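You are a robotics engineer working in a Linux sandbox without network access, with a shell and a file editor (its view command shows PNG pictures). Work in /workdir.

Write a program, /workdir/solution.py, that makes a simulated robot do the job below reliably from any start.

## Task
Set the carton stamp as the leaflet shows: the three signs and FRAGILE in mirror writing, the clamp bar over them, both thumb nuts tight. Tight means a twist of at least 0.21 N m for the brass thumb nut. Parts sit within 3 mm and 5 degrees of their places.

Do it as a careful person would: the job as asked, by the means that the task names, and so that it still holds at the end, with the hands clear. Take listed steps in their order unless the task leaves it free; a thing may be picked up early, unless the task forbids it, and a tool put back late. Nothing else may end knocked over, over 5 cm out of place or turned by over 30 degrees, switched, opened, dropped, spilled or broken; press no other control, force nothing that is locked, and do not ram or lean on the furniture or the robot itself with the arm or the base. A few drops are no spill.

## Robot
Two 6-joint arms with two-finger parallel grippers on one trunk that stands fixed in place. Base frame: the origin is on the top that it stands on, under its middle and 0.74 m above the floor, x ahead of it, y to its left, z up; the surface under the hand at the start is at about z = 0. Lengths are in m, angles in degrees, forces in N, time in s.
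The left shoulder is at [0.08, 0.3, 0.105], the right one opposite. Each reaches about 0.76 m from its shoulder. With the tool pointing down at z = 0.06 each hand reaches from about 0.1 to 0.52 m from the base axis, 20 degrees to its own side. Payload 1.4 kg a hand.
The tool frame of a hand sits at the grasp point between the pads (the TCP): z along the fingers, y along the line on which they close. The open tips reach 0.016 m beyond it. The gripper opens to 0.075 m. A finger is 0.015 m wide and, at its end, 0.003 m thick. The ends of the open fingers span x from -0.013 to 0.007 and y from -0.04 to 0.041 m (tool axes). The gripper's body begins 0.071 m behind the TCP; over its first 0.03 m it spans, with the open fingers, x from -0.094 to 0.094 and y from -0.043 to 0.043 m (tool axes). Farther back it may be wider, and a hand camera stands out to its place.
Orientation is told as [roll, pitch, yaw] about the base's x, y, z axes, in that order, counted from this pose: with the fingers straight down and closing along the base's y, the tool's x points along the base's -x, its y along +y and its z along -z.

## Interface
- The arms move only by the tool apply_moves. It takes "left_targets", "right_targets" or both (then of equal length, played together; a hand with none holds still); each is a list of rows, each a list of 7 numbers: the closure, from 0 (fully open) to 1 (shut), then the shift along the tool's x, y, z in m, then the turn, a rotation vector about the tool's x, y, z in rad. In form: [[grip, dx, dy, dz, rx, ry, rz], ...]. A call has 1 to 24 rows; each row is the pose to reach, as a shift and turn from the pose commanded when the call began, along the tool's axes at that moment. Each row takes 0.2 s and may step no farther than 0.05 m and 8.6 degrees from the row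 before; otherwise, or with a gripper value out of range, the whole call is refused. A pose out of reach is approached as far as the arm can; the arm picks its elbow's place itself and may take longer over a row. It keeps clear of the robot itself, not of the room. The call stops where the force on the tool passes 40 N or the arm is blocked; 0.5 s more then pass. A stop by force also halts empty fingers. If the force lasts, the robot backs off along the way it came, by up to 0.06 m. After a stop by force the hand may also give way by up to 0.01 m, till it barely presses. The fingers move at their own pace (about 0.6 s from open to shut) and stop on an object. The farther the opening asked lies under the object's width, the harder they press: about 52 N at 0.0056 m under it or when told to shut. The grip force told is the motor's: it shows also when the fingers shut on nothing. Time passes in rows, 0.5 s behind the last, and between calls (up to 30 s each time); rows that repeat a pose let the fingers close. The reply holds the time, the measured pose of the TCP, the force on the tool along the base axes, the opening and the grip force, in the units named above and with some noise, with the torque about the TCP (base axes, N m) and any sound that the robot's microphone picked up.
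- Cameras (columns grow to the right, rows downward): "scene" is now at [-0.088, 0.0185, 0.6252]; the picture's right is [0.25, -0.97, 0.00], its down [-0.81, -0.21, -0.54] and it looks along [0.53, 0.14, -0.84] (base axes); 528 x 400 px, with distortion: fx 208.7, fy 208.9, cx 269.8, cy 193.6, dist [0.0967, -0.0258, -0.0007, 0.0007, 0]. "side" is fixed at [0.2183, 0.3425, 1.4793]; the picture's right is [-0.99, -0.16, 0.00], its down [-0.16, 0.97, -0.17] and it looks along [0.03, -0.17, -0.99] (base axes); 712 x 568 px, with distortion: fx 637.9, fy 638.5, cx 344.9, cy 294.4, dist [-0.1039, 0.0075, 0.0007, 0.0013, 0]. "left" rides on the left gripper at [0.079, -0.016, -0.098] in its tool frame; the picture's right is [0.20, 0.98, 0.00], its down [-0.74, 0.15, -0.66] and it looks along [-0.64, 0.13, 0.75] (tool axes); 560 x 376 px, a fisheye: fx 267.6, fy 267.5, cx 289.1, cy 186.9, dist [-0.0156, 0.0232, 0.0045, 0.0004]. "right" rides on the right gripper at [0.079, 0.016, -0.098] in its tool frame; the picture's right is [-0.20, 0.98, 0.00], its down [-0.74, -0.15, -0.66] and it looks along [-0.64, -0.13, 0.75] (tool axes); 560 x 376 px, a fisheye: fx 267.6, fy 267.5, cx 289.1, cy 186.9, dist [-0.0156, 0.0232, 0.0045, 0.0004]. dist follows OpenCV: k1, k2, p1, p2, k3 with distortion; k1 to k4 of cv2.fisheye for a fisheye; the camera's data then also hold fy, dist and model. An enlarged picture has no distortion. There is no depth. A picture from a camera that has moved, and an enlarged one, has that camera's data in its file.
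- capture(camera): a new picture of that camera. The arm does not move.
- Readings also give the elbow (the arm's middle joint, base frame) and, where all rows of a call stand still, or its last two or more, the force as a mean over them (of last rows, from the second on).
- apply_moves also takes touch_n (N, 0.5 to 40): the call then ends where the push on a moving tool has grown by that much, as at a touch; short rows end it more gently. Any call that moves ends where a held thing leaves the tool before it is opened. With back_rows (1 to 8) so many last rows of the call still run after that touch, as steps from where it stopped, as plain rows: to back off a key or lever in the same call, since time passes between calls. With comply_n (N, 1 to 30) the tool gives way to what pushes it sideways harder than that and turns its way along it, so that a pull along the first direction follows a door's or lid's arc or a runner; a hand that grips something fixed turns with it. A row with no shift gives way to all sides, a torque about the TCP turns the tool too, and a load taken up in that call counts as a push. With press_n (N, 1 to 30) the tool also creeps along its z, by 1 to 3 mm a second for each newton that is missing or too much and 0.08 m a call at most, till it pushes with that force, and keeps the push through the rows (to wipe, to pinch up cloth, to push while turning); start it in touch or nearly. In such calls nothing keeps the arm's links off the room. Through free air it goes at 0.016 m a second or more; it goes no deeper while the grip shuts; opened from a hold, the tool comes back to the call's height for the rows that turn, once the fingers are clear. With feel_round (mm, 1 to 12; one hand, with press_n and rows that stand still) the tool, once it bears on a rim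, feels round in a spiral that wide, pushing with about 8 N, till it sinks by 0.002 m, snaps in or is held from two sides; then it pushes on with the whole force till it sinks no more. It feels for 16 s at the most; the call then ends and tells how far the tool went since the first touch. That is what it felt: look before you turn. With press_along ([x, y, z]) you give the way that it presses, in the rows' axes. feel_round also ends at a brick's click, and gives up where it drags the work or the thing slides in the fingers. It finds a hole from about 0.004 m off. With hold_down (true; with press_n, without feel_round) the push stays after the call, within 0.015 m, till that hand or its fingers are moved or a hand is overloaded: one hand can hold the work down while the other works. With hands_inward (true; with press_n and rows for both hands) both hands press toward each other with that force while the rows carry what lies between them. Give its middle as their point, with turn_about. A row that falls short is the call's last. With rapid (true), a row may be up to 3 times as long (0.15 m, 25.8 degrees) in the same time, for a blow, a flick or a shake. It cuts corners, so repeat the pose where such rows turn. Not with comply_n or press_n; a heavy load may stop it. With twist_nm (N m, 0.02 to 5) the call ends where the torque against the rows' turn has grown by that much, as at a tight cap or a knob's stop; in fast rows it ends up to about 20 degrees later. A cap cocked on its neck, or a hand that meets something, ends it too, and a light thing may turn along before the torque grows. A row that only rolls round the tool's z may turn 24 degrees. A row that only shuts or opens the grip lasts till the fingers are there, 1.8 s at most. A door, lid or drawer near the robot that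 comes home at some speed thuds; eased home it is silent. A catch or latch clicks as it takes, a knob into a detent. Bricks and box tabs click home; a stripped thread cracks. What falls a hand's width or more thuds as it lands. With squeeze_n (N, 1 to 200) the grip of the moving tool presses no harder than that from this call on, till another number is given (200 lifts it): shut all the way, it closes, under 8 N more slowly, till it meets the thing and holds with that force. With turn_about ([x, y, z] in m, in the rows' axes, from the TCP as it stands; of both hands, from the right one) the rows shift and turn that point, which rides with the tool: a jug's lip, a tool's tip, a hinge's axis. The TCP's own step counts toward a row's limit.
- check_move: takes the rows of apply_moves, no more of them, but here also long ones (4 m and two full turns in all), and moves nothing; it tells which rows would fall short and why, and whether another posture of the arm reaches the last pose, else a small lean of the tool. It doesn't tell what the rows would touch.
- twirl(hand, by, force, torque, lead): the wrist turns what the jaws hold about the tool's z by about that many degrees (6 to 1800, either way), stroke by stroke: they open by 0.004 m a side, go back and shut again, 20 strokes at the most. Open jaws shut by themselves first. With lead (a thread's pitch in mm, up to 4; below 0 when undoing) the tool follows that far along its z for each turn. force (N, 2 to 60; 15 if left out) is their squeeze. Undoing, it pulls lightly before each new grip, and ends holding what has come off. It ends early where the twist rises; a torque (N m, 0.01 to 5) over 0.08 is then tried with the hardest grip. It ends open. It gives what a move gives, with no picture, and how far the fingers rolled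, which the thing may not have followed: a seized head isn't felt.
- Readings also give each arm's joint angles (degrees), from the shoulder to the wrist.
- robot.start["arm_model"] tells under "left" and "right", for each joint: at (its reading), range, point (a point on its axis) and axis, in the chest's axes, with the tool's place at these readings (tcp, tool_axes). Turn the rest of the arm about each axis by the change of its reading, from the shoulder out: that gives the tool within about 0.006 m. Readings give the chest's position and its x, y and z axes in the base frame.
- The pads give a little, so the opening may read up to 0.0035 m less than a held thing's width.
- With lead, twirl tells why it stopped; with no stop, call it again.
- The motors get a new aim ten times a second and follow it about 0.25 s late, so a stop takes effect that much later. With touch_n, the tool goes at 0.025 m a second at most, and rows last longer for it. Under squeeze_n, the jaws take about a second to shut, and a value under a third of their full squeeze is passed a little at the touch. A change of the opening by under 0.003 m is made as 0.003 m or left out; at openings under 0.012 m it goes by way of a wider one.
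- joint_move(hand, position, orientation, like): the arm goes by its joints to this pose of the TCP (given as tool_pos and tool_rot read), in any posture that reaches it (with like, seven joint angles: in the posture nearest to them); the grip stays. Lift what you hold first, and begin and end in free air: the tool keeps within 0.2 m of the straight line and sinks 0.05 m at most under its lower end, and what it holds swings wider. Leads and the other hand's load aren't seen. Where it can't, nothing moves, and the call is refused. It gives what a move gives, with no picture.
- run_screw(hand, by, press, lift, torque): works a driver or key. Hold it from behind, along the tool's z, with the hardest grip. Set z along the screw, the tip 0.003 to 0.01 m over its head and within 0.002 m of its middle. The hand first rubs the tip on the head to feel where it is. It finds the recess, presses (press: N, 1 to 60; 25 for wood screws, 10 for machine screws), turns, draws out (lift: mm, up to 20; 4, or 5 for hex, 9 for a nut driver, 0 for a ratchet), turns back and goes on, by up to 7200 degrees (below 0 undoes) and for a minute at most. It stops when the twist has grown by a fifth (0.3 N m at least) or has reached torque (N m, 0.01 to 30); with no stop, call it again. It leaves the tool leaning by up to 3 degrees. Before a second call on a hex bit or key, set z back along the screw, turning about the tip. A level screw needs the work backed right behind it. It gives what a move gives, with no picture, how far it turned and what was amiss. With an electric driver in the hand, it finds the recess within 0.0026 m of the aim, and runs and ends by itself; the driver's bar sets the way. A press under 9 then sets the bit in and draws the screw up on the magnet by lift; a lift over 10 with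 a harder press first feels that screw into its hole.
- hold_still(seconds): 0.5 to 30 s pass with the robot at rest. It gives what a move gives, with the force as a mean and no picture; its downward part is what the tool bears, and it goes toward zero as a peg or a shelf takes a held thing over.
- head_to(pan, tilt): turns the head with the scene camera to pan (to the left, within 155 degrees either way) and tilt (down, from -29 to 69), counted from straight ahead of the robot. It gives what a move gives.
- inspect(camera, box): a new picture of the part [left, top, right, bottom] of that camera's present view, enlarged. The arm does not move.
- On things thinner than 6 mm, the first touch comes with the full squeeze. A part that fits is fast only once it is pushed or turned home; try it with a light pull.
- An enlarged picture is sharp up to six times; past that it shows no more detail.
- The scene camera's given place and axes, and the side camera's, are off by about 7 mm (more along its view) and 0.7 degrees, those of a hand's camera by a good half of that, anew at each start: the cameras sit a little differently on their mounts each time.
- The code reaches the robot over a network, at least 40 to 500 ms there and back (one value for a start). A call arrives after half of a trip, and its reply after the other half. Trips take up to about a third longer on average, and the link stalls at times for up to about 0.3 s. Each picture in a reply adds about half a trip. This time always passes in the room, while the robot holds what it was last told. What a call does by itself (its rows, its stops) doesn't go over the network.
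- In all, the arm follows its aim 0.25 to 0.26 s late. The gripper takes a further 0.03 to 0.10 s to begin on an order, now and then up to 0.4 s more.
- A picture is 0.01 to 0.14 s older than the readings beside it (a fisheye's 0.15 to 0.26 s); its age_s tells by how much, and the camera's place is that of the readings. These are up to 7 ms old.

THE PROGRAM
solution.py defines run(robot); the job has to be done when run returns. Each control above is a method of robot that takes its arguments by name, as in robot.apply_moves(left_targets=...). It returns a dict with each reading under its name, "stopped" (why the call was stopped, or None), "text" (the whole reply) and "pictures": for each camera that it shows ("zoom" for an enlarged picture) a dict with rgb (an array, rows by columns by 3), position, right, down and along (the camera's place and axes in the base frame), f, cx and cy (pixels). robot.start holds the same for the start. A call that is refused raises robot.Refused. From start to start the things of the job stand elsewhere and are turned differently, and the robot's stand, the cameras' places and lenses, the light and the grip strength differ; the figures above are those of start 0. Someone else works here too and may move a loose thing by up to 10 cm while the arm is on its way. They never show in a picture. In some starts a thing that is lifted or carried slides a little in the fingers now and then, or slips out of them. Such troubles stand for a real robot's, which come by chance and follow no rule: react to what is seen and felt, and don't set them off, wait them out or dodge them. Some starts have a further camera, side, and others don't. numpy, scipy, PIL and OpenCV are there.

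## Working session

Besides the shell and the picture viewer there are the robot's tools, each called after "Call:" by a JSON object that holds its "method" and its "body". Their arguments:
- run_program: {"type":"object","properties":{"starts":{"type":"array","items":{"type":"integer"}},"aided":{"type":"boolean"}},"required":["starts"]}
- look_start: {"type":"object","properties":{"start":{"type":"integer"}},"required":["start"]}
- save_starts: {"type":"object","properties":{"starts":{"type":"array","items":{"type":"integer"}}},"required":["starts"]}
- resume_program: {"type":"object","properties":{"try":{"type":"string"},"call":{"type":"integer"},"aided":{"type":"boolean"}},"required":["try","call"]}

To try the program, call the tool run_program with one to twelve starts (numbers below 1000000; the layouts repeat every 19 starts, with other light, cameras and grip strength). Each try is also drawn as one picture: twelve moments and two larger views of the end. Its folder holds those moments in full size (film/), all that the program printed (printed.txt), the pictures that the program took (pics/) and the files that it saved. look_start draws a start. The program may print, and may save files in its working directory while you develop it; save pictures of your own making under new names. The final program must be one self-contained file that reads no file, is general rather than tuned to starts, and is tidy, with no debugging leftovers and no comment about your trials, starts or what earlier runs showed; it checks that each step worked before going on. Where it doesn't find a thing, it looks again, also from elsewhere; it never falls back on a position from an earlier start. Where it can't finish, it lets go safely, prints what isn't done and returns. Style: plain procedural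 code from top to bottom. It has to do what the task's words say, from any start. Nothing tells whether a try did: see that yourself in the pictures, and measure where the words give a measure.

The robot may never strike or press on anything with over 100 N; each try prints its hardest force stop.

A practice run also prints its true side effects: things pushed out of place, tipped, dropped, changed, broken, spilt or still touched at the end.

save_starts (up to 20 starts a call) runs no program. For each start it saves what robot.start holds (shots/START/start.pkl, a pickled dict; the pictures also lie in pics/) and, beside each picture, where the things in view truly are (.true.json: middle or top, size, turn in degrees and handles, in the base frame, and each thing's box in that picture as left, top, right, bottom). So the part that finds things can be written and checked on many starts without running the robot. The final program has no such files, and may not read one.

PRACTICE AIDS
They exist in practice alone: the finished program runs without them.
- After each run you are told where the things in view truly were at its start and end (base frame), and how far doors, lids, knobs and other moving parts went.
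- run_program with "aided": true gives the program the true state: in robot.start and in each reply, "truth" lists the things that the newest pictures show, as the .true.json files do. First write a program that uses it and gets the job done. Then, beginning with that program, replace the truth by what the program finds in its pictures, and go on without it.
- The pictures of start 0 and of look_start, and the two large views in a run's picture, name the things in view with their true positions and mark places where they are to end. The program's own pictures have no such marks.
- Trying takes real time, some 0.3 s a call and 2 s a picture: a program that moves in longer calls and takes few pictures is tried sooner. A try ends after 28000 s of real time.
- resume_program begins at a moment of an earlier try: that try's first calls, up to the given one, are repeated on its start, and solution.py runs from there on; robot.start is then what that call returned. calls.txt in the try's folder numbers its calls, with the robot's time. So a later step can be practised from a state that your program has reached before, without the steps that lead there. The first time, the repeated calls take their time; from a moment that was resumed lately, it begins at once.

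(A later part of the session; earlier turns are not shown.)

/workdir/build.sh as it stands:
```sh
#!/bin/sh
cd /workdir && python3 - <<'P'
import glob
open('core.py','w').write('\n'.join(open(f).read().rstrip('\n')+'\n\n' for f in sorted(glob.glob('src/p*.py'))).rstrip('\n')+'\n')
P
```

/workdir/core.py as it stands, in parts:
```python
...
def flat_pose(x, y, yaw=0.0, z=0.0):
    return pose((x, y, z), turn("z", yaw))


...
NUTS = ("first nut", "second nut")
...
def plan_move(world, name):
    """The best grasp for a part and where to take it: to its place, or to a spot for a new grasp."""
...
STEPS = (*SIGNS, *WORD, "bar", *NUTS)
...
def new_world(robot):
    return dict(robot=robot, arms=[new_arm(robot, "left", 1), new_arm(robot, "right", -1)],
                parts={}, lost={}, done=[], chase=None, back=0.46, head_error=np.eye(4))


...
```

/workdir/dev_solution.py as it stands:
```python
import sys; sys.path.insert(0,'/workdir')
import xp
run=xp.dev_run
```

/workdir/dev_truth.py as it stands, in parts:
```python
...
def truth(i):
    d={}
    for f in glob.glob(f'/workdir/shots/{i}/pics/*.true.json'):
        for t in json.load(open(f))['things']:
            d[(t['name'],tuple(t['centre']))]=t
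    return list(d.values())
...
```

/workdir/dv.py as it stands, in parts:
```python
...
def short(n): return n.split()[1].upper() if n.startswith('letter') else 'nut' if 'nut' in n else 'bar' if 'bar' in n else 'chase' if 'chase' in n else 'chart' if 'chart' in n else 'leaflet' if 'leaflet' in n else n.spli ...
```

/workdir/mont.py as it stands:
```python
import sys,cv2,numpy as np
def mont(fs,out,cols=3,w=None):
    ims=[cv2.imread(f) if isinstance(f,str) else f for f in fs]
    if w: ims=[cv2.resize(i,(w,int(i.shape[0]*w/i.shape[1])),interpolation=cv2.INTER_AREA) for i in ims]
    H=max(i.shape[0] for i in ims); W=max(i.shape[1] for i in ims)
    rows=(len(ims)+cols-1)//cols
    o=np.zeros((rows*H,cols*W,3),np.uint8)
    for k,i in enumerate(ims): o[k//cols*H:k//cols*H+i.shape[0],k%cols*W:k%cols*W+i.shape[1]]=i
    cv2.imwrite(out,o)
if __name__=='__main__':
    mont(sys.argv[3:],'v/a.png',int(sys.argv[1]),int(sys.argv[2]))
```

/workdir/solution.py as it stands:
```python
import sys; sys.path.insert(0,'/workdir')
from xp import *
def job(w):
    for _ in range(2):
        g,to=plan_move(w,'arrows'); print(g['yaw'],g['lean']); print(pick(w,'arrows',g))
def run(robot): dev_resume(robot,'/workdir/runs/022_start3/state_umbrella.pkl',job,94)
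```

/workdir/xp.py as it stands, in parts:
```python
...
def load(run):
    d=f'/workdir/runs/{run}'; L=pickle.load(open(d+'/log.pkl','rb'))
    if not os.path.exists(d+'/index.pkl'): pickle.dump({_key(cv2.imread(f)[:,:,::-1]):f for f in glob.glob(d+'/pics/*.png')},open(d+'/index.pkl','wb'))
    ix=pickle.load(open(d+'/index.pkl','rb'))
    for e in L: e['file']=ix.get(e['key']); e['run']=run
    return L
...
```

```bash
cd /workdir && cat src/pb_steps.py
```

```text
# ---------------------------------------------------------------- picking up and putting down


def filled(world):
    return [name for name in world["done"] if name in POCKETS]


def look_at_part(world, arm, name):
    """Measures a part that should lie below the hand, and notes what lies round it."""
    guess = world["parts"][name]
    lose(world, name, guess)
    picture = shoot(arm)
    scan(world, picture, guess[:2, 3], (0.14, 0.14), name)
    frame = bar_in(picture, guess[:2, 3]) if name == "bar" else world["parts"].get(name)
    if frame is None:
        return False
    world["parts"][name] = frame
    if name != "bar" and norm(frame[:2, 3] - guess[:2, 3]) < 0.03:
        frame = fit_part(picture, name, frame, 3 * MM)["pose"]
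        picture = shoot(arm, place(inv(where(arm)) @ frame, (0, 0, 0.012)), 0.075)
        result = fit_part(picture, name, frame, 1.5 * MM, 3)
        print("look", name, round(result["share"], 2), ((result["pose"] - guess)[:3, 3] * 1e3).round(1), round(tilt_of(result["pose"]), 1))  # DEV
        if result["share"] < 0.35:
            lose(world, name, guess)
            return False
        world["parts"][name] = result["pose"]
    return True


def measure_held(arm):
    """Measures how the held part sits in the hand. Tells whether it was seen there."""
    name, held = arm["holds"], arm["held"]
    picture = shoot(arm) if name == "bar" else shoot(arm, place(held, (0, 0, 0.012)), 0.075)
    to_camera = inv(picture["in_tool"])
    covers = [place(to_camera, corners) for corners in hand_solids(arm["width"])]
    reaches = [8, 5, 3, 2, 2] if name == "bar" else [20, 12, 7, 4, 2.5, 2]

    def fit(x, z, pitch):
        slid = pose(TIPS + (x * MM, 0, z * MM), turn("y", pitch)) @ pose(-TIPS) @ held
        return fit_shape(picture, functools.partial(part_edges, name), to_camera @ slid,
                         [3 * MM, MM, 3 * MM, 2, 5, 2], reaches, covers, pivot=to_camera @ pose(TIPS))

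    result = most_met(fit(*slide) for slide in ((0, 0, 0), (1.5, -1.5, -1.5), (-1.5, 1.5, 1.5)))
    if result["share"] < 0.45:
        result = most_met([result] + [fit(*slide) for slide in itertools.product((-4, 0, 4), (-4, 0, 4, 8), (-12, 0, 12))])
    seen = picture["in_tool"] @ result["pose"]
    print("held", name, round(result["share"], 2), np.r_[(seen - held)[:3, 3] * 1e3, np.degrees(to_vector(seen @ inv(held))[3:])].round(1))  # DEV
    if result["share"] > 0.35:
        arm["held"] = seen
    return result["share"] > 0.35


def still_holds(arm):
    return arm["width"] > arm["grasp"]["width"] - 4 * MM


def held_pose(arm):
    return where(arm) @ arm["held"]


def let_go(arm):
    """Opens the fingers just enough and lifts them clear."""
    arm["holds"] = None
    set_grip(arm, max(arm["opening"], arm["grasp"]["width"] + 7 * MM))
    rise(arm, max(0.055 - place(aimed(arm), TIPS)[2], 0.005))


def pick(world, name, grasp):
    """Looks at a part, takes it and lifts it. Tells whether the hand now holds it."""
    arm, planned = grasp["arm"], flattened(world["parts"][name])
    take_turn(world, arm)
    arm["opening"] = min(grasp["opening"] + 0.02, FULL_OPENING)
    approach(world, arm, raised(planned @ grasp["tool"], 0.055))
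    if not look_at_part(world, arm, name):
        return False
    frame = world["parts"][name]
    period = 180 if name in ("I", "bar") else 30 if name in NUTS else 360
    twist = yaw_of(inv(planned) @ frame)
    frame = frame @ flat_pose(0, 0, wrap(twist, period) - twist)
    world["parts"][name] = frame
    if (norm(frame[:2, 3] - planned[:2, 3]) > 0.025 or abs(wrap(twist, period)) > 16
            or grasp_cost(world, grasp, frame, obstacles(world, name)) == np.inf):
        return False
    target = frame @ grasp["tool"]
    arm["opening"] = grasp["opening"]
    approach(world, arm, target, 0.045)
    miss = place(where(arm), TIPS) - place(target, TIPS)
    arm["grasp"] = grasp
    if norm(miss) < 4 * MM:
        arm["holds"], arm["held"] = name, inv(where(arm)) @ frame
        arm["held"][1, 3] = inv(grasp["tool"])[1, 3]
        set_grip(arm, 0)
    print("grasp", (miss * 1e3).round(1), arm["width"])  # DEV
    if arm["holds"] and -3.5 * MM < arm["width"] - grasp["width"] < 1.5 * MM:
        rise(arm, CARRY_Z + 4 * MM - frame[2, 3])
        if still_holds(arm) and measure_held(arm):
            return True
        print("LOST after lift", arm["width"], arm["reply"]["stopped"])  # DEV
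        if still_holds(arm):
            approach(world, arm, raised(target, -MM), 0.03)
    arm["failures"].append(target)
    let_go(arm)
    return False


def carry_over(world, arm, goal):
    """Brings the held part over goal. Tells whether it is still held."""
    for _ in range(3):
        arrived = approach(world, arm, raised(goal, CARRY_Z - goal[2, 3]) @ inv(arm["held"]))
        if arrived or not still_holds(arm):
            break
    return still_holds(arm) and measure_held(arm)


def put_down(world, arm, spot=None):
    """Puts the held part on the bare table, at spot if that is free."""
    name = arm["holds"]
    for _ in range(3):
        boxes = obstacles(world, name)
        if spot is None:
            here = held_pose(arm)[:2, 3]
            spots = sorted(((cost + 10 * norm(each[:2, 3] - here), each) for cost, each in free_spots(world, name, boxes)), key=cheapest)
            spot = next(each for _, each in spots if grasp_cost(world, arm["grasp"], each, boxes) < 2)
        if not carry_over(world, arm, spot) and not still_holds(arm):
            break
        scan(world, shoot(arm), spot[:2, 3], (0.1, 0.1))
        if clearance(place(spot, box_corners(*part_box(name))), obstacles(world, name)) > 6 * MM:
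            approach(world, arm, raised(spot, -2 * MM) @ inv(arm["held"]), CARRY_Z)
            if held_pose(arm)[2, 3] < 5 * MM:
                break
            rise(arm, CARRY_Z)
        spot = None
    world["parts"][name] = flattened(held_pose(arm))
    let_go(arm)


# ---------------------------------------------------------------- setting the parts

# Twists in N m as the motors tell them; their friction adds up to 0.15 to the nut's own.
WANTED_TWIST, LEAST_TWIST = 0.5, 0.38


def look_at_chase(world, arm):
    """The chase's pose as this arm sees it from where it is, or None."""
    picture = shoot(arm)
    to_camera = inv(picture["eye"])
    covers = [place(inv(world["chase"]) @ world["parts"][name], corners)
              for name in world["done"] if name not in POCKETS for corners in part_solids(name)]
    shape = functools.partial(chase_edges, filled=filled(world), covers=covers)
    result = fit_shape(picture, shape, to_camera @ world["chase"], [2 * MM, 2 * MM, MM, 0.25, 0.25, 0.5],
                       [6, 4, 3, 2, 2], picture["covers"], pivot=to_camera @ flat_pose(*where(arm)[:2, 3]))
    seen = picture["eye"] @ result["pose"]
    print("chase", round(result["share"], 2), round(result["met"]), (to_vector(inv(world["chase"]) @ seen) * [1e3, 1e3, 1e3, 57.3, 57.3, 57.3]).round(2))  # DEV
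    return seen if result["share"] > 0.4 else None


def fitting_points(name):
    """The points of a part's sole that have to meet their places."""
    if name in POCKETS:
        return np.array([block_size(name) * (1, 1, 0), block_size(name) * (-1, -1, 0)])
    return STUDS * (0, 1, 0) if name == "bar" else np.zeros((1, 3))


def misses(arm, goal):
    points = fitting_points(arm["holds"])
    return place(held_pose(arm), points) - place(goal, points)


def line_up(world, arm, goal, height, drop):
    """Lets the held part down to height above goal until it comes to rest within a hair of the line."""
    aim = raised(goal, height)
    for attempt in range(5):
        approach(world, arm, aim @ inv(arm["held"]), drop)
        miss = misses(arm, raised(goal, height))
        print("  line", (miss * 1e3).round(1).tolist())  # DEV
        if not still_holds(arm) or norm(miss[:, :2], axis=1).max() < (0.7 + 0.1 * attempt) * MM:
            break
        aim = aim @ from_vector(-0.4 * to_vector(inv(raised(goal, height)) @ held_pose(arm)))
        if attempt < 4:
            rise(arm, drop)
    return aim


def insert(world, arm, goal):
    """Lowers the held part into its pocket or onto its studs. Tells whether it went down."""
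    name = arm["holds"]
    rim = PLATE_Z if name in POCKETS else STUD_Z
    seat = raised(goal, NUT_START_Z - goal[2, 3]) if name in NUTS else goal
    for attempt in range(8):
        if not carry_over(world, arm, goal):
            return False
        chase = look_at_chase(world, arm)
        if chase is None:
            return False
        nudge = flat_pose(*turn("z", 120 * attempt)[:2, 0] * (attempt // 2) * 0.5 * MM)
        target = chase @ inv(world["chase"]) @ seat @ nudge
        height = rim + 3.5 * MM - seat[2, 3]
        aim = line_up(world, arm, target, height, 0.025)
        tool = aim @ inv(arm["held"])
        play(arm, sinking(arm, tool, raised(tool, -height - 3 * MM), 3 * MM))
        print("  sunk", (misses(arm, target) * 1e3).round(1).tolist(), arm["reply"][arm["name"] + "_force"], arm["reply"]["stopped"])  # DEV
        if not still_holds(arm):
            return False
        if name in NUTS:
            measure_held(arm)
        if misses(arm, target)[:, 2].max() < 2.5 * MM:
            return True
        rise(arm, CARRY_Z - seat[2, 3])
    return False


def stroke_path(arm, nut, end, step):
    """Rows that roll the hand round a nut to the yaw end, by at most step degrees each."""
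    start = yaw_of(aimed(arm) @ inv(stroke_pose(arm, nut, 0)))
    waypoints = [joints_for(arm, stroke_pose(arm, nut, yaw)) for yaw in np.linspace(start, end, 19)]
    return paced(arm, [joint_angles(arm, arm["aim"])] + waypoints[1:], least=round(abs(end - start) / step))


def look_at_nut(arm, name, guess):
    """The pose of a nut between the open fingers, or None."""
    picture = shoot(arm, place(inv(where(arm)) @ guess, (0, 0, NUT_Z / 2)), 0.08)
    result = most_met(fit_part(picture, name, guess @ flat_pose(0, 0, yaw), 2 * MM, 10) for yaw in (0, 15))
    print("  nut", round(result["share"], 2), (result["pose"][:3, 3] * 1e3).round(1), round(tilt_of(result["pose"]), 1))  # DEV
    return result["pose"] if result["share"] > 0.4 else None


def wrench(arm):
    """Turns the held nut on in small steps. Tells whether it withstood a tight nut's twist."""
    start, most = aimed(arm), 0.0
    for angle in np.arange(2, 37, 2):
        play(arm, [joints_for(arm, start @ pose(rotation=turn("z", angle)))] * 3)
        most = max(most, arm["reply"][arm["name"] + "_torque"][2])
        if most > WANTED_TWIST:
            break
    print("wrench", angle, most)  # DEV
    play(arm, [joint_angles(arm, arm["read"])] * 2)
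    return most > LEAST_TWIST


def screw_down(arm, name):
    """Runs the held nut down its stud stroke by stroke. Tells whether it is home and tight."""
    nut, stiff, tight = held_pose(arm), False, False
    centre = aimed(arm) @ inv(make_grasp(arm, name, 0, 0, 0)["tool"])
    for _ in range(40):
        low = nut[2, 3] < NUT_SEAT_Z + 2.5 * MM
        if stiff and low:
            tight = wrench(arm)
        else:
            stiff = not play(arm, stroke_path(arm, centre, -STROKE / 2, 4 if low else 8), twist_nm=0.25)
        arm["holds"] = None
        set_grip(arm, 2 * NUT_RADIUS + 18 * MM)
        centre = flat_pose(*nut[:2, 3], 0, NUT_SEAT_Z + 2 * MM)
        if not tight:
            play(arm, stroke_path(arm, centre, STROKE / 2, 8))
        nut = look_at_nut(arm, name, nut)
        if nut is None or tight:
            break
        set_grip(arm, 0)
    let_go(arm)
    return tight and nut is not None


def is_set(world, arm, name, goal):
    """Looks whether a part that has been let go lies in its place."""
    chase = look_at_chase(world, arm)
    if chase is None:
        return False
    goal = chase @ inv(world["chase"]) @ goal
    picture = shoot(arm) if name == "bar" else shoot(arm, place(inv(where(arm)) @ goal, (0, 0, 0.018)), 0.08)
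    solids = [place(chase @ inv(world["chase"]) @ world["parts"][other], corners)
              for other in filled(world) for corners in part_solids(other)]
    if name in POCKETS:
        solids.append(place(chase, part_solids("chase")[0]))
    picture["covers"] += [place(inv(picture["eye"]), corners) for corners in solids]
    result = fit_part(picture, name, goal, 1.5 * MM, 3)
    off = place(result["pose"], fitting_points(name)) - place(goal, fitting_points(name))
    print("is_set", name, round(result["share"], 2), (off * 1e3).round(1).tolist())  # DEV
    return result["share"] > 0.35 and abs(off).max() < 3 * MM


def set_part(world, name):
    """Finds a part and sets it in its place, by way of a new grasp where need be."""
    for _ in range(10):
        if name not in world["parts"] and not search(world, name):
            return False
        grasp, goal = plan_move(world, name)
        if grasp is None:
            print("NO PLAN", name, world["parts"][name][:2, 3])  # DEV
            lose(world, name, world["parts"][name])
            continue
        arm = grasp["arm"]
        print("PLAN", name, arm["reply"]["clock"], arm["name"], grasp["yaw"], grasp["lean"], goal[:3, 3].round(3))  # DEV
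        if not pick(world, name, grasp):
            continue
        if goal[2, 3] == 0:
            put_down(world, arm, goal)
        elif insert(world, arm, goal):
            if name not in NUTS:
                let_go(arm)
            if screw_down(arm, name) if name in NUTS else is_set(world, arm, name, goal):
                world["parts"][name] = goal
                return True
            print("NOT SET", name)  # DEV
            lose(world, name, goal)
        elif still_holds(arm):
            put_down(world, arm)
        else:
            print("LOST", name, arm["reply"]["stopped"])  # DEV
            lose(world, name, held_pose(arm))
            let_go(arm)
    return False
```

```bash
cd /workdir && sed -n 30,70p src/p3_shapes.py | cut -c1-160; cat t2.py dev_truth.py dv.py t4.py; nproc; free -g | head -2
```

```text
               (-1.5, -11.2), (-7.6, -14.9), (7.6, -14.9), (1.5, -11.2), (1.5, -2.7), (4, -1.7), (6.15, 0.3),
               (7.6, 3.2), (8, 6.4)]],
    "umbrella": [[(15, 2.1), (14.25, 5.8), (12.1, 9), (8.9, 11.6), (5, 13.2), (1.25, 13.8), (1.15, 15.7),
                  (0, 16.4), (-1.15, 15.7), (-1.25, 13.8), (-5, 13.2), (-8.9, 11.6), (-12.1, 9), (-14.25, 5.8),
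                  (-15, 2.1), (-1.25, 2.1), (-1.25, -10.2), (-0.7, -12.5), (1.4, -14.4), (3.8, -15),
                  (6.2, -14.2), (8, -12.3), (8.4, -9.7), (7.2, -8.4), (5.9, -9.3), (5.4, -11.4), (3.8, -12.2),
                  (1.8, -11.5), (1.25, -10), (1.25, 2.1)]],
    "arrows": [[(-7.5, 14.8), (-13.4, 4.1), (-9.7, 4.1), (-9.7, -8.9), (-5.3, -8.9), (-5.3, 4.1), (-1.6, 4.1)],
               [(7.5, 14.8), (1.6, 4.1), (5.3, 4.1), (5.3, -8.9), (9.7, -8.9), (9.7, 4.1), (13.4, 4.1)],
               [(14, -11.7), (-14, -11.7), (-14, -14.9), (14, -14.9)]],
}
SIGNS = ("glass", "umbrella", "arrows")
WORD = "FRAGILE"

# A block's frame: x toward the top of its glyph, y to the left, z up from its sole.
SHOULDER_Z, FACE_Z, GLYPH_Z, FOOT_ROUND = 9.5 * MM, 25 * MM, 28 * MM, 1.5 * MM

# The chase's frame: x from the letters toward the signs, y to the left, z up from its sole.
CHASE_HALF, PLATE_Z, FLOOR_Z, STUD_Z = np.array([59, 150]) * MM, 14 * MM, 5 * MM, 31 * MM
POCKETS = {name: flat_pose(26.05 * MM, (1 - i) * 58 * MM, 0, FLOOR_Z) for i, name in enumerate(SIGNS)}
POCKETS.update({name: flat_pose(-33.07 * MM, (i - 3) * 25.4 * MM, 0, FLOOR_Z)
                for i, name in enumerate(WORD)})
STUDS = np.array([(-7, 128.5, 0), (-7, -128.5, 0)]) * MM

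# The bar's frame: y along it, z up from its sole. The nut's frame: z up from its sole.
BAR_HALF, BAR_Z, KNOB_RADIUS, KNOB_Z = np.array([14, 143]) * MM, 6 * MM, 8 * MM, 17 * MM
NUT_RADIUS, NUT_Z = 14 * MM, 11 * MM
NUTS = ("first nut", "second nut")
# The bar's place on the chase, and a nut's height where its thread starts and where it is home.
BAR_SEAT, NUT_START_Z, NUT_SEAT_Z = pose(STUDS.mean(0) + (0, 0, PLATE_Z)), 27.5 * MM, PLATE_Z + BAR_Z

# Sections of a finger in the tool frame, in mm: z, least x, greatest x, thickness.
FINGER = ((15.7, -4.4, 6.5, 2.9), (-10, -30, 6.5, 7.4), (-58, -85, 9, 27))
TIPS = np.array([1, 0, 16]) * MM
from dv import *
from dev_truth import truth
import time,sys,core
class Rb:
    def check_move(s,**k): return dict(text='every row is in reach')
def world_of(i,T=None):
    rb=Rb(); rb.start=pickle.load(open(f'shots/{i}/start.pkl','rb')); parts={}; nuts=list(NUTS)
    for t in truth(i):
        n=short(t['name'])
        if n in('chart','leaflet','chase'): continue
        parts[nuts.pop(0) if n=='nut' else n]=flat_pose(*t['centre'][:2],t['yaw']+90)
    return dict(parts=parts,chase=flat_pose(.327,parts['P'][1,3]-.294),back=.462,studs=dict(zip(NUTS,(0,1) if parts[NUTS[0]][1,3]>parts[NUTS[1]][1,3] else (1,0))),arms=[new_arm(rb,'left',1),new_arm(rb,'right',-1)])
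if __name__=='__main__':
  for i in map(int,sys.argv[1:]):
    w=world_of(i); o=[]; t0=time.time()
    for n in [*SIGNS,*WORD,'bar',*NUTS]:
        goals=goals_of(w,n); goal=goals[0]
        if n not in w['parts']: continue
        s=n[:3]+':'
        for k in range(3):
            g,to=plan_move(w,n,goals)
            if g is None: s+='FAIL'; break
            s+=f"{g['arm']['name'][0].upper()}{g['yaw']}"+(f"/{g['lean']:.0f}" if g['lean'] else '')
            w['parts'][n]=to
            if to[2,3]>0: break
            s+='>'
        w['parts'][n]=goal; o.append(s)
    print(i,' '.join(o),round(time.time()-t0))
import json,glob,pickle
def truth(i):
    d={}
    for f in glob.glob(f'/workdir/shots/{i}/pics/*.true.json'):
        for t in json.load(open(f))['things']:
            d[(t['name'],tuple(t['centre']))]=t
    return list(d.values())
if __name__=='__main__':
  for i in range(19):
    s=pickle.load(open(f'shots/{i}/start.pkl','rb'))
    print(i,list(s['pictures']),s['left_tool_pos'],s['right_tool_pos'],s['head pan, tilt'], s['arm_model']['left']['point'][0], s['arm_model']['right']['point'][0], s['chest position'], s['pictures']['scene']['position'])
    print('   ','; '.join(f"{t['name'].replace(' type block','').replace('letter ','').replace('brass thumb ','').replace('carton stamp ','')} {t['centre'][0]:.2f},{t['centre'][1]:.2f},{t['yaw']:.0f}" for t in sorted(truth(i),key=lambda t:t['name'])))
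from core import *
import core, pickle
from mont import mont
np.set_printoptions(precision=2,suppress=True,linewidth=200)
def draw(pic,f,scale=2,gain=1.5,im=None,crop=0):
    if im is None: im=cv2.resize(np.clip(pic['rgb'][:,:,::-1]*gain,0,255).astype(np.uint8),None,fx=scale,fy=scale,interpolation=cv2.INTER_CUBIC)
    if 'edges' not in f: return im
    U=project(pic,place(f['pose'],f['edges'][:,:3]))
    for u,w in zip(U,f['match']): cv2.circle(im,(int((u[0]+.5)*scale),int((u[1]+.5)*scale)),1,(0,255,0) if w>.3 else (255,0,255),-1)
    if crop:
        c=((U.min(0)+U.max(0))/2*scale); im=cv2.getRectSubPix(im,(crop,crop),(float(c[0]),float(c[1])))
    return im
def short(n): return n.split()[1].upper() if n.startswith('letter') else 'nut' if 'nut' in n else 'bar' if 'bar' in n else 'chase' if 'chase' in n else 'chart' if 'chart' in n else 'leaflet' if 'leaflet' in n else n.split()[0]
import re,sys,glob,numpy as np
for f in sys.argv[1:]:
    out=[]
    for l in open(f):
        m=re.search(r'held (.+?) ([\d.]+) \[(.*)\]',l)
        if m:
            v=np.array(m[3].split(),float)
            if np.linalg.norm(v[:3])>2 or np.linalg.norm(v[3:])>3 or float(m[2])<.33: out.append(l.strip())
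        elif re.search('search|NO PLAN|STOP|SOUND|bar_in|wrench|calibrated|head ',l) or re.search(r'look .* \[ *-?\d\d\.',l): out.append(l.strip()[:120])
    print(f,len(out)); print('\n'.join(out[:32]))
2
               total        used        free      shared  buff/cache   available
Mem:               3           0           3           0           0           3
```

```bash
cd /workdir && ./build.sh && cat > t2.py <<'E'
from dv import *
from dev_truth import truth
import time,sys,core
class Rb:
    def check_move(s,**k): return dict(text='every row is in reach')
def world_of(i,T=None):
    rb=Rb(); rb.start=pickle.load(open(f'shots/{i}/start.pkl','rb')); parts={}; nuts=list(NUTS)
    for t in truth(i):
        n=short(t['name'])
        if n in('chart','leaflet','chase'): continue
        parts[nuts.pop(0) if n=='nut' else n]=flat_pose(*t['centre'][:2],t['yaw']+90)
    w=new_world(rb); w.update(parts=parts,chase=flat_pose(.327,parts['P'][1,3]-.294),back=.462)
    return w
if __name__=='__main__':
  for i in map(int,sys.argv[1:]):
    w=world_of(i); o=[]; t0=time.time()
    for n in STEPS:
        if n not in w['parts']: continue
        s=n[:3]+':'
        for k in range(3):
            g,to=plan_move(w,n)
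            if g is None: s+='FAIL'; break
            s+=f"{g['arm']['name'][0].upper()}{g['yaw']}"+(f"/{g['lean']:.0f}" if g['lean'] else '')
            w['parts'][n]=to
            if to[2,3]>0: break
            s+='>'
        w['done'].append(n); o.append(s)
    print(i,' '.join(o),round(time.time()-t0))
E
(python3 t2.py 0 1 2 3 4 5 6 7 8 9 > /tmp/a.txt 2>&1 & python3 t2.py 10 11 12 13 14 15 16 17 18 > /tmp/b.txt 2>&1; wait); cat /tmp/a.txt /tmp/b.txt
```

```text
0 gla:R0/20 umb:R0/10 arr:R0/10 F:L270 R:L270/10 A:R90 G:L90>L270/10 I:L90/10 L:L270/10 E:L270/10 bar:L0/10 fir:R30 sec:R60>L0 4
1 gla:L0 umb:L270/10 arr:R0>L0 F:L270/29 R:L90 A:L90 G:L90 I:L270 L:L270/10 E:L90/10 bar:L0/10 fir:L0 sec:L30 2
2 gla:R0 umb:R0 arr:R0 F:R90 R:R90/20 A:R90 G:L90>R90 I:L90/20 L:R90 E:L270/20 bar:R0/10 fir:R90 sec:R90/29>R60 3
3 gla:R0/10 umb:R0 arr:R0 F:L180>R90 R:L270/10 A:L270/10 G:L270/10 I:L90/10 L:L270/10 E:L270/20 bar:R180/20 fir:R0 sec:R90>L0 4
4 gla:R0/10 umb:R90 arr:R0 F:R270/10>R90 R:L270/10 A:L90/20>R90 G:L180>R90 I:L90/10 L:L270/10 E:L270/10 bar:R180/10 fir:R0 sec:R0>L0 5
5 gla:R0/10 umb:R0 arr:R0 F:R270/29 R:R270/29 A:L90/20>R90 G:R90 I:R270/29 L:L180>R90 E:R90 bar:R180/10 fir:R90 sec:R60 3
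6 gla:R0/10 umb:R90 arr:R0 F:R90/29 R:L270/10 A:L270/10 G:L270 I:L270/10 L:L270/10 E:L270/10 bar:R180/10 fir:R210 sec:R90>L0 4
7 gla:R90/10 umb:R0 arr:R0 F:R270 R:L90/12>R90 A:R90 G:L270/20 I:L270/20 L:L0>R90 E:L0>R90 bar:R180/20 fir:R240 sec:R0 4
8 gla:R0/10 umb:R270/12>R0 arr:R270/12 F:L270/20 R:L270/10 A:L270/10 G:L270/10 I:L270/10 L:L270/10 E:L270/10 bar:L180/20 fir:R330 sec:R90>L0 3
9 gla:R0/29 umb:R90/10 arr:R90/10 F:L180>R90 R:L270/10 A:L270/10 G:L0>L270/10 I:L90/20 L:L270/10 E:L270/10 bar:L180/29 fir:R0 sec:L0 3
10 gla:R90/20 umb:R0/10 arr:R90/10 F:L90>L270 R:L270/10 A:L270/20 G:L270/10 I:L0/29>L90/10 L:L270/10 E:L270/10 bar:L0/10 fir:R240/20>L0 sec:R120 4
11 gla:R0/10 umb:R90 arr:R0 F:L90/10>R90 R:L0>R90 A:L180>R90 G:L0>R90 I:L270/10 L:L270 E:L270/10 bar:L180/29 fir:R0 sec:R0>L0 6
12 gla:R0/10 umb:R0 arr:R90 F:L270/20 R:R90 A:L270/10 G:L270/20 I:L90/20 L:L0>R90 E:L270/10 bar:L0/10 fir:R120 sec:R0>L0 4
13 gla:L270 umb:R90/10 arr:R90/10 F:L270 R:L180>R90 A:L180>R90 G:L270/10 I:R270/20 L:L270/10 E:L270/10 bar:L0/10 fir:R0 sec:R0>L0 4
14 gla:R270/20>L0 umb:R0/20 arr:R0/10 F:L270 R:L270 A:L270/10 G:L270 I:L90/10 L:L270/10 E:L270/10 bar:L0/10 fir:R0 sec:R60>L0 4
15 gla:R90/20 umb:R0 arr:R90 F:L270/20 R:R270>R90 A:L270/10 G:L270/10 I:L90/10 L:L0>R90 E:L270/10 bar:L0/20 fir:R0 sec:R120/10>L0 5
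16 gla:R0 umb:R90 arr:R0 F:R90 R:L270/10 A:L0>R90 G:L270/10 I:L90/10 L:L180>R90 E:L270/10 bar:L0/10 fir:R120 sec:R60/10>L0 4
17 gla:L0 umb:R90/10 arr:R90/10 R:L270 A:L270/10 G:L270/10 I:L90/10 L:L0>L270/10 E:L270/10 bar:R0/20 fir:R90 sec:R0>L0 4
18 gla:R0/20 umb:R90 arr:R270 F:R270/20 R:L0>R90 A:R90/10 G:R90/10 I:R270 L:L270/10 E:L270/10 bar:R0/10 fir:R240/10>R30 sec:R60 3
```

```bash
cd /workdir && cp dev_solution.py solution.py
```

```text
(no output)
```

Call:
{"method": "run_program", "body": {"starts": [3,5,6,7,8,10], "aided": true}}

```text
start 3: the program ran to its end; ended at 1235 s after 624 calls; force stops 0; side effects: none; picture: runs/024_start3/film.png
truly, at the start (base frame, m): letter f type block middle [0.204, 0.122, 0.014], turned 94.0 degrees; letter r type block middle [0.426, 0.108, 0.014], turned 26.0 degrees; letter a type block middle [0.286, 0.168, 0.014], turned 22.0 degrees; letter g type block middle [0.362, 0.42, 0.014], turned 70.0 degrees; letter i type block middle [0.372, 0.181, 0.014], turned -144.0 degrees; letter l type block middle [0.178, 0.18, 0.014], turned -155.0 degrees; letter e type block middle [0.521, 0.167, 0.014], turned -12.0 degrees; arrows type block middle [0.153, -0.199, 0.014], turned 55.0 degrees; umbrella type block middle [0.296, -0.289, 0.014], turned -64.0 degrees; glass type block middle [0.489, -0.387, 0.014], turned -20.0 degrees; clamp bar middle [0.48, -0.133, 0.009], turned 70.0 degrees; brass thumb nut middle [0.296, -0.354, 0.006], turned -82.0 degrees; brass thumb nut middle [0.238, -0.394, 0.006], turned 48.0 degrees; letter k type block middle [0.407, 0.31, 0.014], turned -90.0 degrees; letter p type block middle [0.275, 0.244, 0.014], turned 0.0 degrees; type setting chart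 middle [0.665, -0.273, 0.107], turned -95.0 degrees
truly, at the end (base frame, m): letter f type block middle [0.294, -0.126, 0.019], turned -90.0 degrees; letter r type block middle [0.294, -0.101, 0.019], turned -90.0 degrees; letter a type block middle [0.294, -0.076, 0.019], turned -91.0 degrees; letter g type block middle [0.294, -0.05, 0.019], turned -91.0 degrees; letter i type block middle [0.294, -0.025, 0.019], turned 90.0 degrees; letter l type block middle [0.294, 0.001, 0.019], turned -90.0 degrees; letter e type block middle [0.294, 0.026, 0.019], turned -90.0 degrees; arrows type block middle [0.353, -0.108, 0.019], turned -90.0 degrees; umbrella type block middle [0.353, -0.05, 0.019], turned -90.0 degrees; glass type block middle [0.353, 0.008, 0.019], turned -90.0 degrees; clamp bar middle [0.32, -0.05, 0.022], turned 90.0 degrees; brass thumb nut middle [0.32, 0.078, 0.025], turned -99.0 degrees; brass thumb nut middle [0.32, -0.178, 0.025], turned 149.0 degrees; letter p type block middle [0.275, 0.244, 0.014], turned 0.0 degrees; letter k type block middle [0.407, 0.31, 0.014], turned -90.0 degrees
[624] The stamp is set.

start 5: the program ran to its end; ended at 1309 s after 741 calls; force stops 0; side effects: none; picture: runs/024_start5/film.png
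truly, at the start (base frame, m): letter f type block middle [0.431, 0.04, 0.014], turned -15.0 degrees; letter r type block middle [0.486, 0.036, 0.014], turned 59.0 degrees; letter a type block middle [0.449, -0.022, 0.014], turned 132.0 degrees; letter g type block middle [0.167, -0.209, 0.014], turned -43.0 degrees; letter i type block middle [0.058, -0.11, 0.014], turned 137.0 degrees; letter l type block middle [0.367, 0.177, 0.014], turned 28.0 degrees; letter e type block middle [0.091, 0.151, 0.014], turned 178.0 degrees; arrows type block middle [0.435, -0.44, 0.014], turned 1.0 degrees; umbrella type block middle [0.186, -0.547, 0.014], turned 111.0 degrees; glass type block middle [0.318, -0.675, 0.014], turned 179.0 degrees; clamp bar middle [0.463, -0.246, 0.009], turned 96.0 degrees; brass thumb nut middle [0.195, -0.365, 0.006], turned -134.0 degrees; brass thumb nut middle [0.436, -0.531, 0.006], turned -80.0 degrees; iron type chase middle [0.327, -0.25, 0.015], turned -90.0 degrees; letter k type block middle [0.407, 0.11, 0.014], turned -90.0 degrees; letter p type block middle [0.275, 0.044, 0.014], turned 0.0 degrees
truly, at the end (base frame, m): letter f type block middle [0.294, -0.326, 0.019], turned -90.0 degrees; letter r type block middle [0.294, -0.301, 0.019], turned -90.0 degrees; letter a type block middle [0.294, -0.275, 0.019], turned -90.0 degrees; letter g type block middle [0.294, -0.249, 0.019], turned -90.0 degrees; letter i type block middle [0.294, -0.224, 0.019], turned 90.0 degrees; letter l type block middle [0.294, -0.199, 0.019], turned -91.0 degrees; letter e type block middle [0.294, -0.173, 0.019], turned -90.0 degrees; arrows type block middle [0.353, -0.307, 0.019], turned -90.0 degrees; umbrella type block middle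 [0.353, -0.25, 0.019], turned -90.0 degrees; glass type block middle [0.353, -0.191, 0.019], turned -90.0 degrees; clamp bar middle [0.32, -0.25, 0.022], turned 90.0 degrees; brass thumb nut middle [0.32, -0.122, 0.025], turned -74.0 degrees; brass thumb nut middle [0.32, -0.378, 0.025], turned -103.0 degrees; iron type chase middle [0.327, -0.25, 0.015], turned -90.0 degrees
[368] SHORT ["right hand out of reach, approached as far as the arm can: row 13 (row 13: the arm would meet the robot's body; short by 0.008 m and 0.0 degrees)"] [[1.5, 3.4, 1.9]]
[411] SHORT ["right hand out of reach, approached as far as the arm can: row 13 (row 13: the arm would meet the robot's body; short by 0.008 m and 0.0 degrees)"] [[1.4, 3.7, 2.1]]
[741] The stamp is set.

start 6: the program ran to its end; ended at 1422 s after 722 calls; force stops 0; side effects: none; picture: runs/024_start6/film.png
truly, at the start (base frame, m): letter f type block middle [0.507, 0.051, 0.014], turned -133.0 degrees; letter r type block middle [0.331, 0.313, 0.014], turned 105.0 degrees; letter a type block middle [0.389, 0.206, 0.014], turned -48.0 degrees; letter g type block middle [0.461, 0.236, 0.014], turned 108.0 degrees; letter i type block middle [0.15, 0.019, 0.014], turned -160.0 degrees; letter l type block middle [0.464, 0.312, 0.014], turned 65.0 degrees; letter e type block middle [0.259, 0.2, 0.014], turned -81.0 degrees; arrows type block middle [0.485, -0.235, 0.014], turned 8.0 degrees; umbrella type block middle [0.183, -0.394, 0.014], turned 69.0 degrees; glass type block middle [0.174, -0.086, 0.014], turned -7.0 degrees; clamp bar middle [0.435, -0.014, 0.009], turned 95.0 degrees; brass thumb nut middle [0.499, -0.096, 0.006], turned -27.0 degrees; brass thumb nut middle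 [0.331, -0.431, 0.006], turned 53.0 degrees; letter k type block middle [0.407, 0.31, 0.014], turned -90.0 degrees; letter p type block middle [0.275, 0.244, 0.014], turned 0.0 degrees; type setting chart middle [0.664, -0.292, 0.107], turned -82.0 degrees
truly, at the end (base frame, m): letter f type block middle [0.294, -0.126, 0.019], turned -90.0 degrees; letter r type block middle [0.294, -0.101, 0.019], turned -90.0 degrees; letter a type block middle [0.294, -0.075, 0.019], turned -90.0 degrees; letter g type block middle [0.294, -0.049, 0.019], turned -90.0 degrees; letter i type block middle [0.294, -0.024, 0.019], turned -90.0 degrees; letter l type block middle [0.294, 0.001, 0.019], turned -90.0 degrees; letter e type block middle [0.294, 0.026, 0.019], turned -90.0 degrees; arrows type block middle [0.353, -0.108, 0.019], turned -90.0 degrees; umbrella type block middle [0.353, -0.05, 0.019], turned -90.0 degrees; glass type block middle [0.353, 0.008, 0.019], turned -90.0 degrees; clamp bar middle [0.32, -0.051, 0.022], turned 90.0 degrees; brass thumb nut middle [0.32, 0.078, 0.025], turned 176.0 degrees; brass thumb nut middle [0.319, -0.178, 0.025], turned 150.0 degrees; letter p type block middle [0.275, 0.244, 0.014], turned 0.0 degrees; letter k type block middle [0.407, 0.31, 0.014], turned -90.0 degrees
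[722] The stamp is set.

start 7: the program ran to its end; ended at 2429 s after 1376 calls; force stops 0; side effects: none; picture: runs/024_start7/film.png
truly, at the start (base frame, m): letter f type block middle [0.056, 0.14, 0.014], turned -2.0 degrees; letter r type block middle [0.131, 0.231, 0.014], turned 81.0 degrees; letter a type block middle [0.245, 0.045, 0.014], turned -23.0 degrees; letter g type block middle [0.438, 0.093, 0.014], turned 19.0 degrees; letter i type block middle [0.497, 0.129, 0.014], turned 61.0 degrees; letter l type block middle [0.321, 0.177, 0.014], turned -172.0 degrees; letter e type block middle [0.384, 0.051, 0.014], turned 138.0 degrees; arrows type block middle [0.182, -0.228, 0.014], turned 17.0 degrees; umbrella type block middle [0.235, -0.379, 0.014], turned -145.0 degrees; glass type block middle [0.455, -0.361, 0.014], turned -136.0 degrees; clamp bar middle [0.473, -0.138, 0.009], turned 78.0 degrees; brass thumb nut middle [0.441, -0.515, 0.006], turned 99.0 degrees; brass thumb nut middle [0.366, -0.378, 0.006], turned -179.0 degrees; letter k type block middle [0.407, 0.21, 0.014], turned -90.0 degrees; iron type chase middle [0.327, -0.15, 0.015], turned -90.0 degrees; letter p type block middle [0.275, 0.144, 0.014], turned 0.0 degrees
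truly, at the end (base frame, m): letter f type block middle [0.295, -0.227, 0.019], turned -91.0 degrees; letter r type block middle [0.295, -0.202, 0.019], turned -91.0 degrees; letter a type block middle [0.296, -0.176, 0.019], turned -91.0 degrees; letter g type block middle [0.296, -0.151, 0.019], turned -91.0 degrees; letter i type block middle [0.296, -0.126, 0.019], turned -90.0 degrees; letter l type block middle [0.297, -0.1, 0.019], turned -91.0 degrees; letter e type block middle [0.297, -0.075, 0.019], turned -91.0 degrees; arrows type block middle [0.355, -0.21, 0.019], turned -91.0 degrees; umbrella type block middle [0.355, -0.152, 0.019], turned -90.0 degrees; glass type block middle [0.356, -0.093, 0.019], turned -91.0 degrees; clamp bar middle [0.323, -0.151, 0.023], turned 89.0 degrees; brass thumb nut middle [0.324, -0.023, 0.026], turned -5.0 degrees; brass thumb nut middle [0.341, 0.086, 0.006], turned 137.0 degrees; letter p type block middle [0.275, 0.144, 0.014], turned 0.0 degrees; iron type chase middle [0.329, -0.152, 0.015], turned -91.0 degrees
[84] STOP apply_moves stopped in row 5 (right hand): the held thing left the tool; the commanded pose is now the measured one
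[84] LOST after lift 0.0 stopped in row 5 (right hand): the held thing left the tool; the commanded pose is now the measured one
[139] SHORT ["right hand out of reach, approached as far as the arm can: row 12 (row 12: the arm would meet the robot's body; short by 0.011 m and 0.0 degrees)"] [[-0.5, 0.0, 0.7]]
[150] SHORT ["right hand out of reach, approached as far as the arm can: row 11 (row 11: the arm would meet the robot's body; short by 0.008 m and 0.0 degrees)"] [[1.1, -0.4, 0.9]]
[206] NO PLAN R [0.13 0.23]
[521] SHORT ["right hand out of reach, approached as far as the arm can: row 1 (row 1: the arm can't take that pose from this posture; short by 0.0 m and 4.0 degrees)"] [[1.8, 2.0, -2.1]]
[547] SHORT ["right hand out of reach, approached as far as the arm can: row 1 (row 1: the arm can't take that pose from this posture; short by 0.0 m and 3.0 degrees)"] [[0.2, 0.8, -3.0]]
[573] SHORT ["right hand out of reach, approached as far as the arm can: row 1 (row 1: the arm can't take that pose from this posture; short by 0.0 m and 3.0 degrees)"] [[2.1, 3.7, -0.9]]
[597] STOP apply_moves stopped in row 3 (right hand): the held thing left the tool; the commanded pose is now the measured one
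[632] SHORT ["right hand out of reach, approached as far as the arm can: row 1 (row 1: the arm can't take that pose from this posture; short by 0.0 m and 3.0 degrees)"] [[1.8, 2.5, -1.2]]
[651] NOT SET first nut
[1115] STOP apply_moves stopped in row 5 (left hand): the held thing left the tool; the commanded pose is now the measured one
[1115] LOST after lift 0.0 stopped in row 5 (left hand): the held thing left the tool; the commanded pose is now the measured one
[1201] STOP apply_moves stopped in row 5 (left hand): the held thing left the tool; the commanded pose is now the measured one
[1201] LOST first nut stopped in row 5 (left hand): the held thing left the tool; the commanded pose is now the measured one
[1376] Not done: first nut, second nut

start 8: the program ran to its end; ended at 1187 s after 615 calls; force stops 0; side effects: none; picture: runs/024_start8/film.png
truly, at the start (base frame, m): letter f type block middle [0.441, 0.399, 0.014], turned -31.0 degrees; letter r type block middle [0.342, 0.19, 0.014], turned -54.0 degrees; letter a type block middle [0.497, 0.226, 0.014], turned -74.0 degrees; letter g type block middle [0.251, 0.318, 0.014], turned 33.0 degrees; letter i type block middle [0.423, 0.225, 0.014], turned -14.0 degrees; letter l type block middle [0.366, 0.242, 0.014], turned -4.0 degrees; letter e type block middle [0.23, 0.108, 0.014], turned 26.0 degrees; arrows type block middle [0.217, -0.22, 0.014], turned 68.0 degrees; umbrella type block middle [0.147, -0.369, 0.014], turned -84.0 degrees; glass type block middle [0.363, -0.319, 0.014], turned -96.0 degrees; clamp bar middle [0.475, 0.033, 0.009], turned 79.0 degrees; brass thumb nut middle [0.475, -0.145, 0.006], turned -150.0 degrees; brass thumb nut middle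 [0.323, -0.479, 0.006], turned 45.0 degrees; letter k type block middle [0.407, 0.31, 0.014], turned -90.0 degrees; letter p type block middle [0.275, 0.244, 0.014], turned 0.0 degrees; type setting chart middle [0.646, -0.263, 0.107], turned -88.0 degrees
truly, at the end (base frame, m): letter f type block middle [0.294, -0.126, 0.019], turned -90.0 degrees; letter r type block middle [0.294, -0.1, 0.019], turned -90.0 degrees; letter a type block middle [0.294, -0.075, 0.019], turned -90.0 degrees; letter g type block middle [0.294, -0.049, 0.019], turned -90.0 degrees; letter i type block middle [0.295, -0.024, 0.019], turned -90.0 degrees; letter l type block middle [0.295, 0.001, 0.019], turned -90.0 degrees; letter e type block middle [0.295, 0.026, 0.019], turned -90.0 degrees; arrows type block middle [0.353, -0.108, 0.019], turned -91.0 degrees; umbrella type block middle [0.353, -0.05, 0.019], turned -90.0 degrees; glass type block middle [0.354, 0.008, 0.019], turned -90.0 degrees; clamp bar middle [0.321, -0.049, 0.022], turned 90.0 degrees; brass thumb nut middle [0.32, 0.078, 0.025], turned -6.0 degrees; brass thumb nut middle [0.32, -0.178, 0.025], turned 118.0 degrees; letter p type block middle [0.275, 0.244, 0.014], turned 0.0 degrees; letter k type block middle [0.407, 0.31, 0.014], turned -90.0 degrees
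[615] The stamp is set.

start 10: the program ran to its end; ended at 1384 s after 686 calls; force stops 0; side effects: none; picture: runs/024_start10/film.png
truly, at the start (base frame, m): letter f type block middle [0.221, 0.38, 0.014], turned 156.0 degrees; letter r type block middle [0.427, 0.342, 0.014], turned 44.0 degrees; letter a type block middle [0.509, 0.24, 0.014], turned 65.0 degrees; letter g type block middle [0.211, -0.017, 0.014], turned -111.0 degrees; letter i type block middle [0.512, 0.024, 0.014], turned -87.0 degrees; letter l type block middle [0.211, 0.073, 0.014], turned 41.0 degrees; letter e type block middle [0.306, 0.46, 0.014], turned 109.0 degrees; arrows type block middle [0.474, -0.249, 0.014], turned 102.0 degrees; umbrella type block middle [0.381, -0.164, 0.014], turned -6.0 degrees; glass type block middle [0.268, -0.286, 0.014], turned -87.0 degrees; clamp bar middle [0.438, 0.078, 0.009], turned -96.0 degrees; brass thumb nut middle [0.479, -0.34, 0.006], turned 44.0 degrees; brass thumb nut middle [0.35, -0.397, 0.006], turned 46.0 degrees; letter k type block middle [0.407, 0.41, 0.014], turned -90.0 degrees; letter p type block middle [0.275, 0.344, 0.014], turned 0.0 degrees; carton stamp leaflet middle [0.65, 0.266, 0.133], turned -88.0 degrees
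truly, at the end (base frame, m): letter f type block middle [0.294, -0.026, 0.019], turned -90.0 degrees; letter r type block middle [0.294, -0.001, 0.019], turned -90.0 degrees; letter a type block middle [0.294, 0.025, 0.019], turned -89.0 degrees; letter g type block middle [0.294, 0.05, 0.019], turned -90.0 degrees; letter i type block middle [0.294, 0.075, 0.019], turned 90.0 degrees; letter l type block middle [0.294, 0.101, 0.019], turned -90.0 degrees; letter e type block middle [0.294, 0.126, 0.019], turned -90.0 degrees; arrows type block middle [0.353, -0.008, 0.019], turned -90.0 degrees; umbrella type block middle [0.353, 0.05, 0.019], turned -90.0 degrees; glass type block middle [0.353, 0.108, 0.019], turned -90.0 degrees; clamp bar middle [0.32, 0.051, 0.022], turned -90.0 degrees; brass thumb nut middle [0.32, 0.178, 0.025], turned -82.0 degrees; brass thumb nut middle [0.32, -0.078, 0.025], turned 166.0 degrees; letter p type block middle [0.275, 0.344, 0.014], turned 0.0 degrees; letter k type block middle [0.407, 0.41, 0.014], turned -90.0 degrees
[139] STOP apply_moves stopped in row 4 (left hand): the held thing left the tool; the commanded pose is now the measured one
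[686] The stamp is set.
```

```bash
cd /workdir && sed -n '/^\[7[0-9] /,/^\[15[5-9] /p' runs/024_start7/trace.txt | cut -c1-190 | head -60
```

```text
[71 120]   line [[-0.7, 0.2, -1.2], [-0.8, 0.3, -0.9]]
[73 124]   line [[-0.0, -0.0, 0.4], [0.1, -0.2, 0.3]]
[74 127]   sunk [[-0.1, 0.3, 0.6], [0.0, 0.2, 0.6]] [0.6, 0.3, 5.4] None
[77 130] chase 0.73 336 [-0.35  0.13  0.36  0.15 -0.15  0.01]
[78 130] is_set glass 0.81 [[-0.0, 0.5, 0.8], [-0.0, 0.5, 0.7]]
[78 130] MARK glass 78
[78 130] PLAN umbrella 129.8 right 90 0.0 [ 0.34 -0.16  0.01]
[81 135] look umbrella 0.55 [ 0.2 -2.1  1.6] 0.5
[83 140] grasp [ 0.   0.8 -0.9] 0.035
[84 142] STOP apply_moves stopped in row 5 (right hand): the held thing left the tool; the commanded pose is now the measured one
[84 142] LOST after lift 0.0 stopped in row 5 (right hand): the held thing left the tool; the commanded pose is now the measured one
[87 144] check right hand would fall short: row 20, 21, 22, 23, 24 (row 20: joint 6 at its end (1 is at the shoulder); short by 0.002 m and 111.0 degrees; another posture of the arm reaches 
[88 144] PLAN umbrella 144.1 right 0 0.0 [ 0.34 -0.16  0.01]
[92 150] look umbrella 0.61 [-20.3  -8.7  -0.2] 0.4
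[92 150] PLAN umbrella 150.2 right 0 0.0 [ 0.34 -0.16  0.01]
[95 154] look umbrella 0.61 [ 0.7 -0.1 -0.1] 0.2
[97 159] grasp [ 0.6  0.5 -1.3] 0.0388
[99 161] held umbrella 0.6 [-0.6  0.4 -0.6 -0.1 -0.  -0. ]
[101 166] held umbrella 0.72 [-0.2  0.1 -0.7 -0.  -0.4 -0. ]
[102 166] chase 0.85 314 [-1.21  0.09  0.16  0.11 -0.03  0.02]
[103 170]   line [[-0.7, 0.7, -0.9], [-0.6, 0.7, -0.9]]
[105 175]   line [[0.8, 0.3, -0.3], [0.8, 0.3, -0.4]]
[107 180]   line [[-0.5, -0.0, -0.4], [-0.7, 0.1, -0.6]]
[108 182]   sunk [[0.1, 0.5, 0.6], [0.0, 0.7, 0.4]] [2.8, -0.3, 5.4] None
[111 185] chase 0.74 302 [-1.41 -0.31  1.45  0.07 -0.05  0.02]
[112 185] is_set umbrella 0.86 [[-0.2, 0.3, 0.3], [-0.4, 0.4, 0.2]]
[112 185] MARK umbrella 112
[113 185] PLAN arrows 184.6 right 0 0.0 [ 0.34 -0.21  0.01]
[117 191] look arrows 0.68 [-0.5 -0.9  1.3] 0.1
[119 196] grasp [-1.7  0.1 -0.6] 0.0388
[121 198] held arrows 0.66 [ 0.8 -0.1 -0.2 -0.2  0.1  0.1]
[124 204] held arrows 0.78 [ 0.1  0.4 -0.3 -0.2 -0.1 -0.1]
[125 204] chase 0.83 247 [-0.82  0.03  0.5   0.1  -0.06  0.09]
[126 208]   line [[-0.9, 0.7, -1.0], [-0.9, 0.7, -1.0]]
[128 213]   line [[-0.1, 0.5, -0.7], [-0.0, 0.5, -0.9]]
[129 215]   sunk [[-0.0, 0.5, 0.4], [0.1, 0.4, 0.1]] [1.1, 0.1, 5.5] None
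[132 218] chase 0.74 269 [-1.42 -0.29  1.89  0.09 -0.01  0.05]
[133 218] is_set arrows 0.87 [[0.2, 0.6, -0.2], [0.3, 0.5, -0.4]]
[133 218] MARK arrows 133
[134 218] PLAN F 217.6 right 270 0.0 [ 0.28 -0.23  0.01]
[138 224] look F 0.53 [-4.3 -0.   1.3] 0.4
[139 228] SHORT ["right hand out of reach, approached as far as the arm can: row 12 (row 12: the arm would meet the robot's body; short by 0.011 m and 0.0 degrees)"] [[-0.5, 0.0, 0.7]]
[139 228] grasp [-1.5 -0.1 32. ] 0.0318
[142 230] check right hand would fall short: row 16, 17, 18, 19, 20, 21, 22, 23, 24 (row 16: joint 4 at its end (1 is at the shoulder); short by 0.027 m and 281.0 degrees; another posture of
[143 230] check right hand would fall short: row 16, 17, 18, 19, 20, 21, 22, 23, 24 (row 16: joint 4 at its end (1 is at the shoulder); short by 0.028 m and 273.0 degrees; another posture of
[144 230] check right hand would fall short: row 16, 17, 18, 19, 20, 21, 22, 23, 24 (row 16: joint 4 at its end (1 is at the shoulder); short by 0.026 m and 281.0 degrees; another posture of
[144 230] PLAN F 229.9 right 90 10.0 [ 0.28 -0.23  0.01]
[149 240] look F 0.54 [-0.1  0.  -0.8] 0.6
[150 243] SHORT ["right hand out of reach, approached as far as the arm can: row 11 (row 11: the arm would meet the robot's body; short by 0.008 m and 0.0 degrees)"] [[1.1, -0.4, 0.9]]
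[150 243] grasp [-0.3 -0.1 40.4] 0.0318
[154 245] check left hand would fall short: row 13, 14, 15, 16, 17, 18, 19, 20, 21, 22, 23, 24 (row 13: joint 6 at its end (1 is at the shoulder); short by 0.02 m and 141.0 degrees; no clear
[155 245] check left hand would fall short: row 14, 15, 16, 17, 18, 19, 20, 21, 22, 23, 24 (row 14: the arm would meet the other arm; short by 0.006 m and 0.0 degrees; no clear posture reach
```

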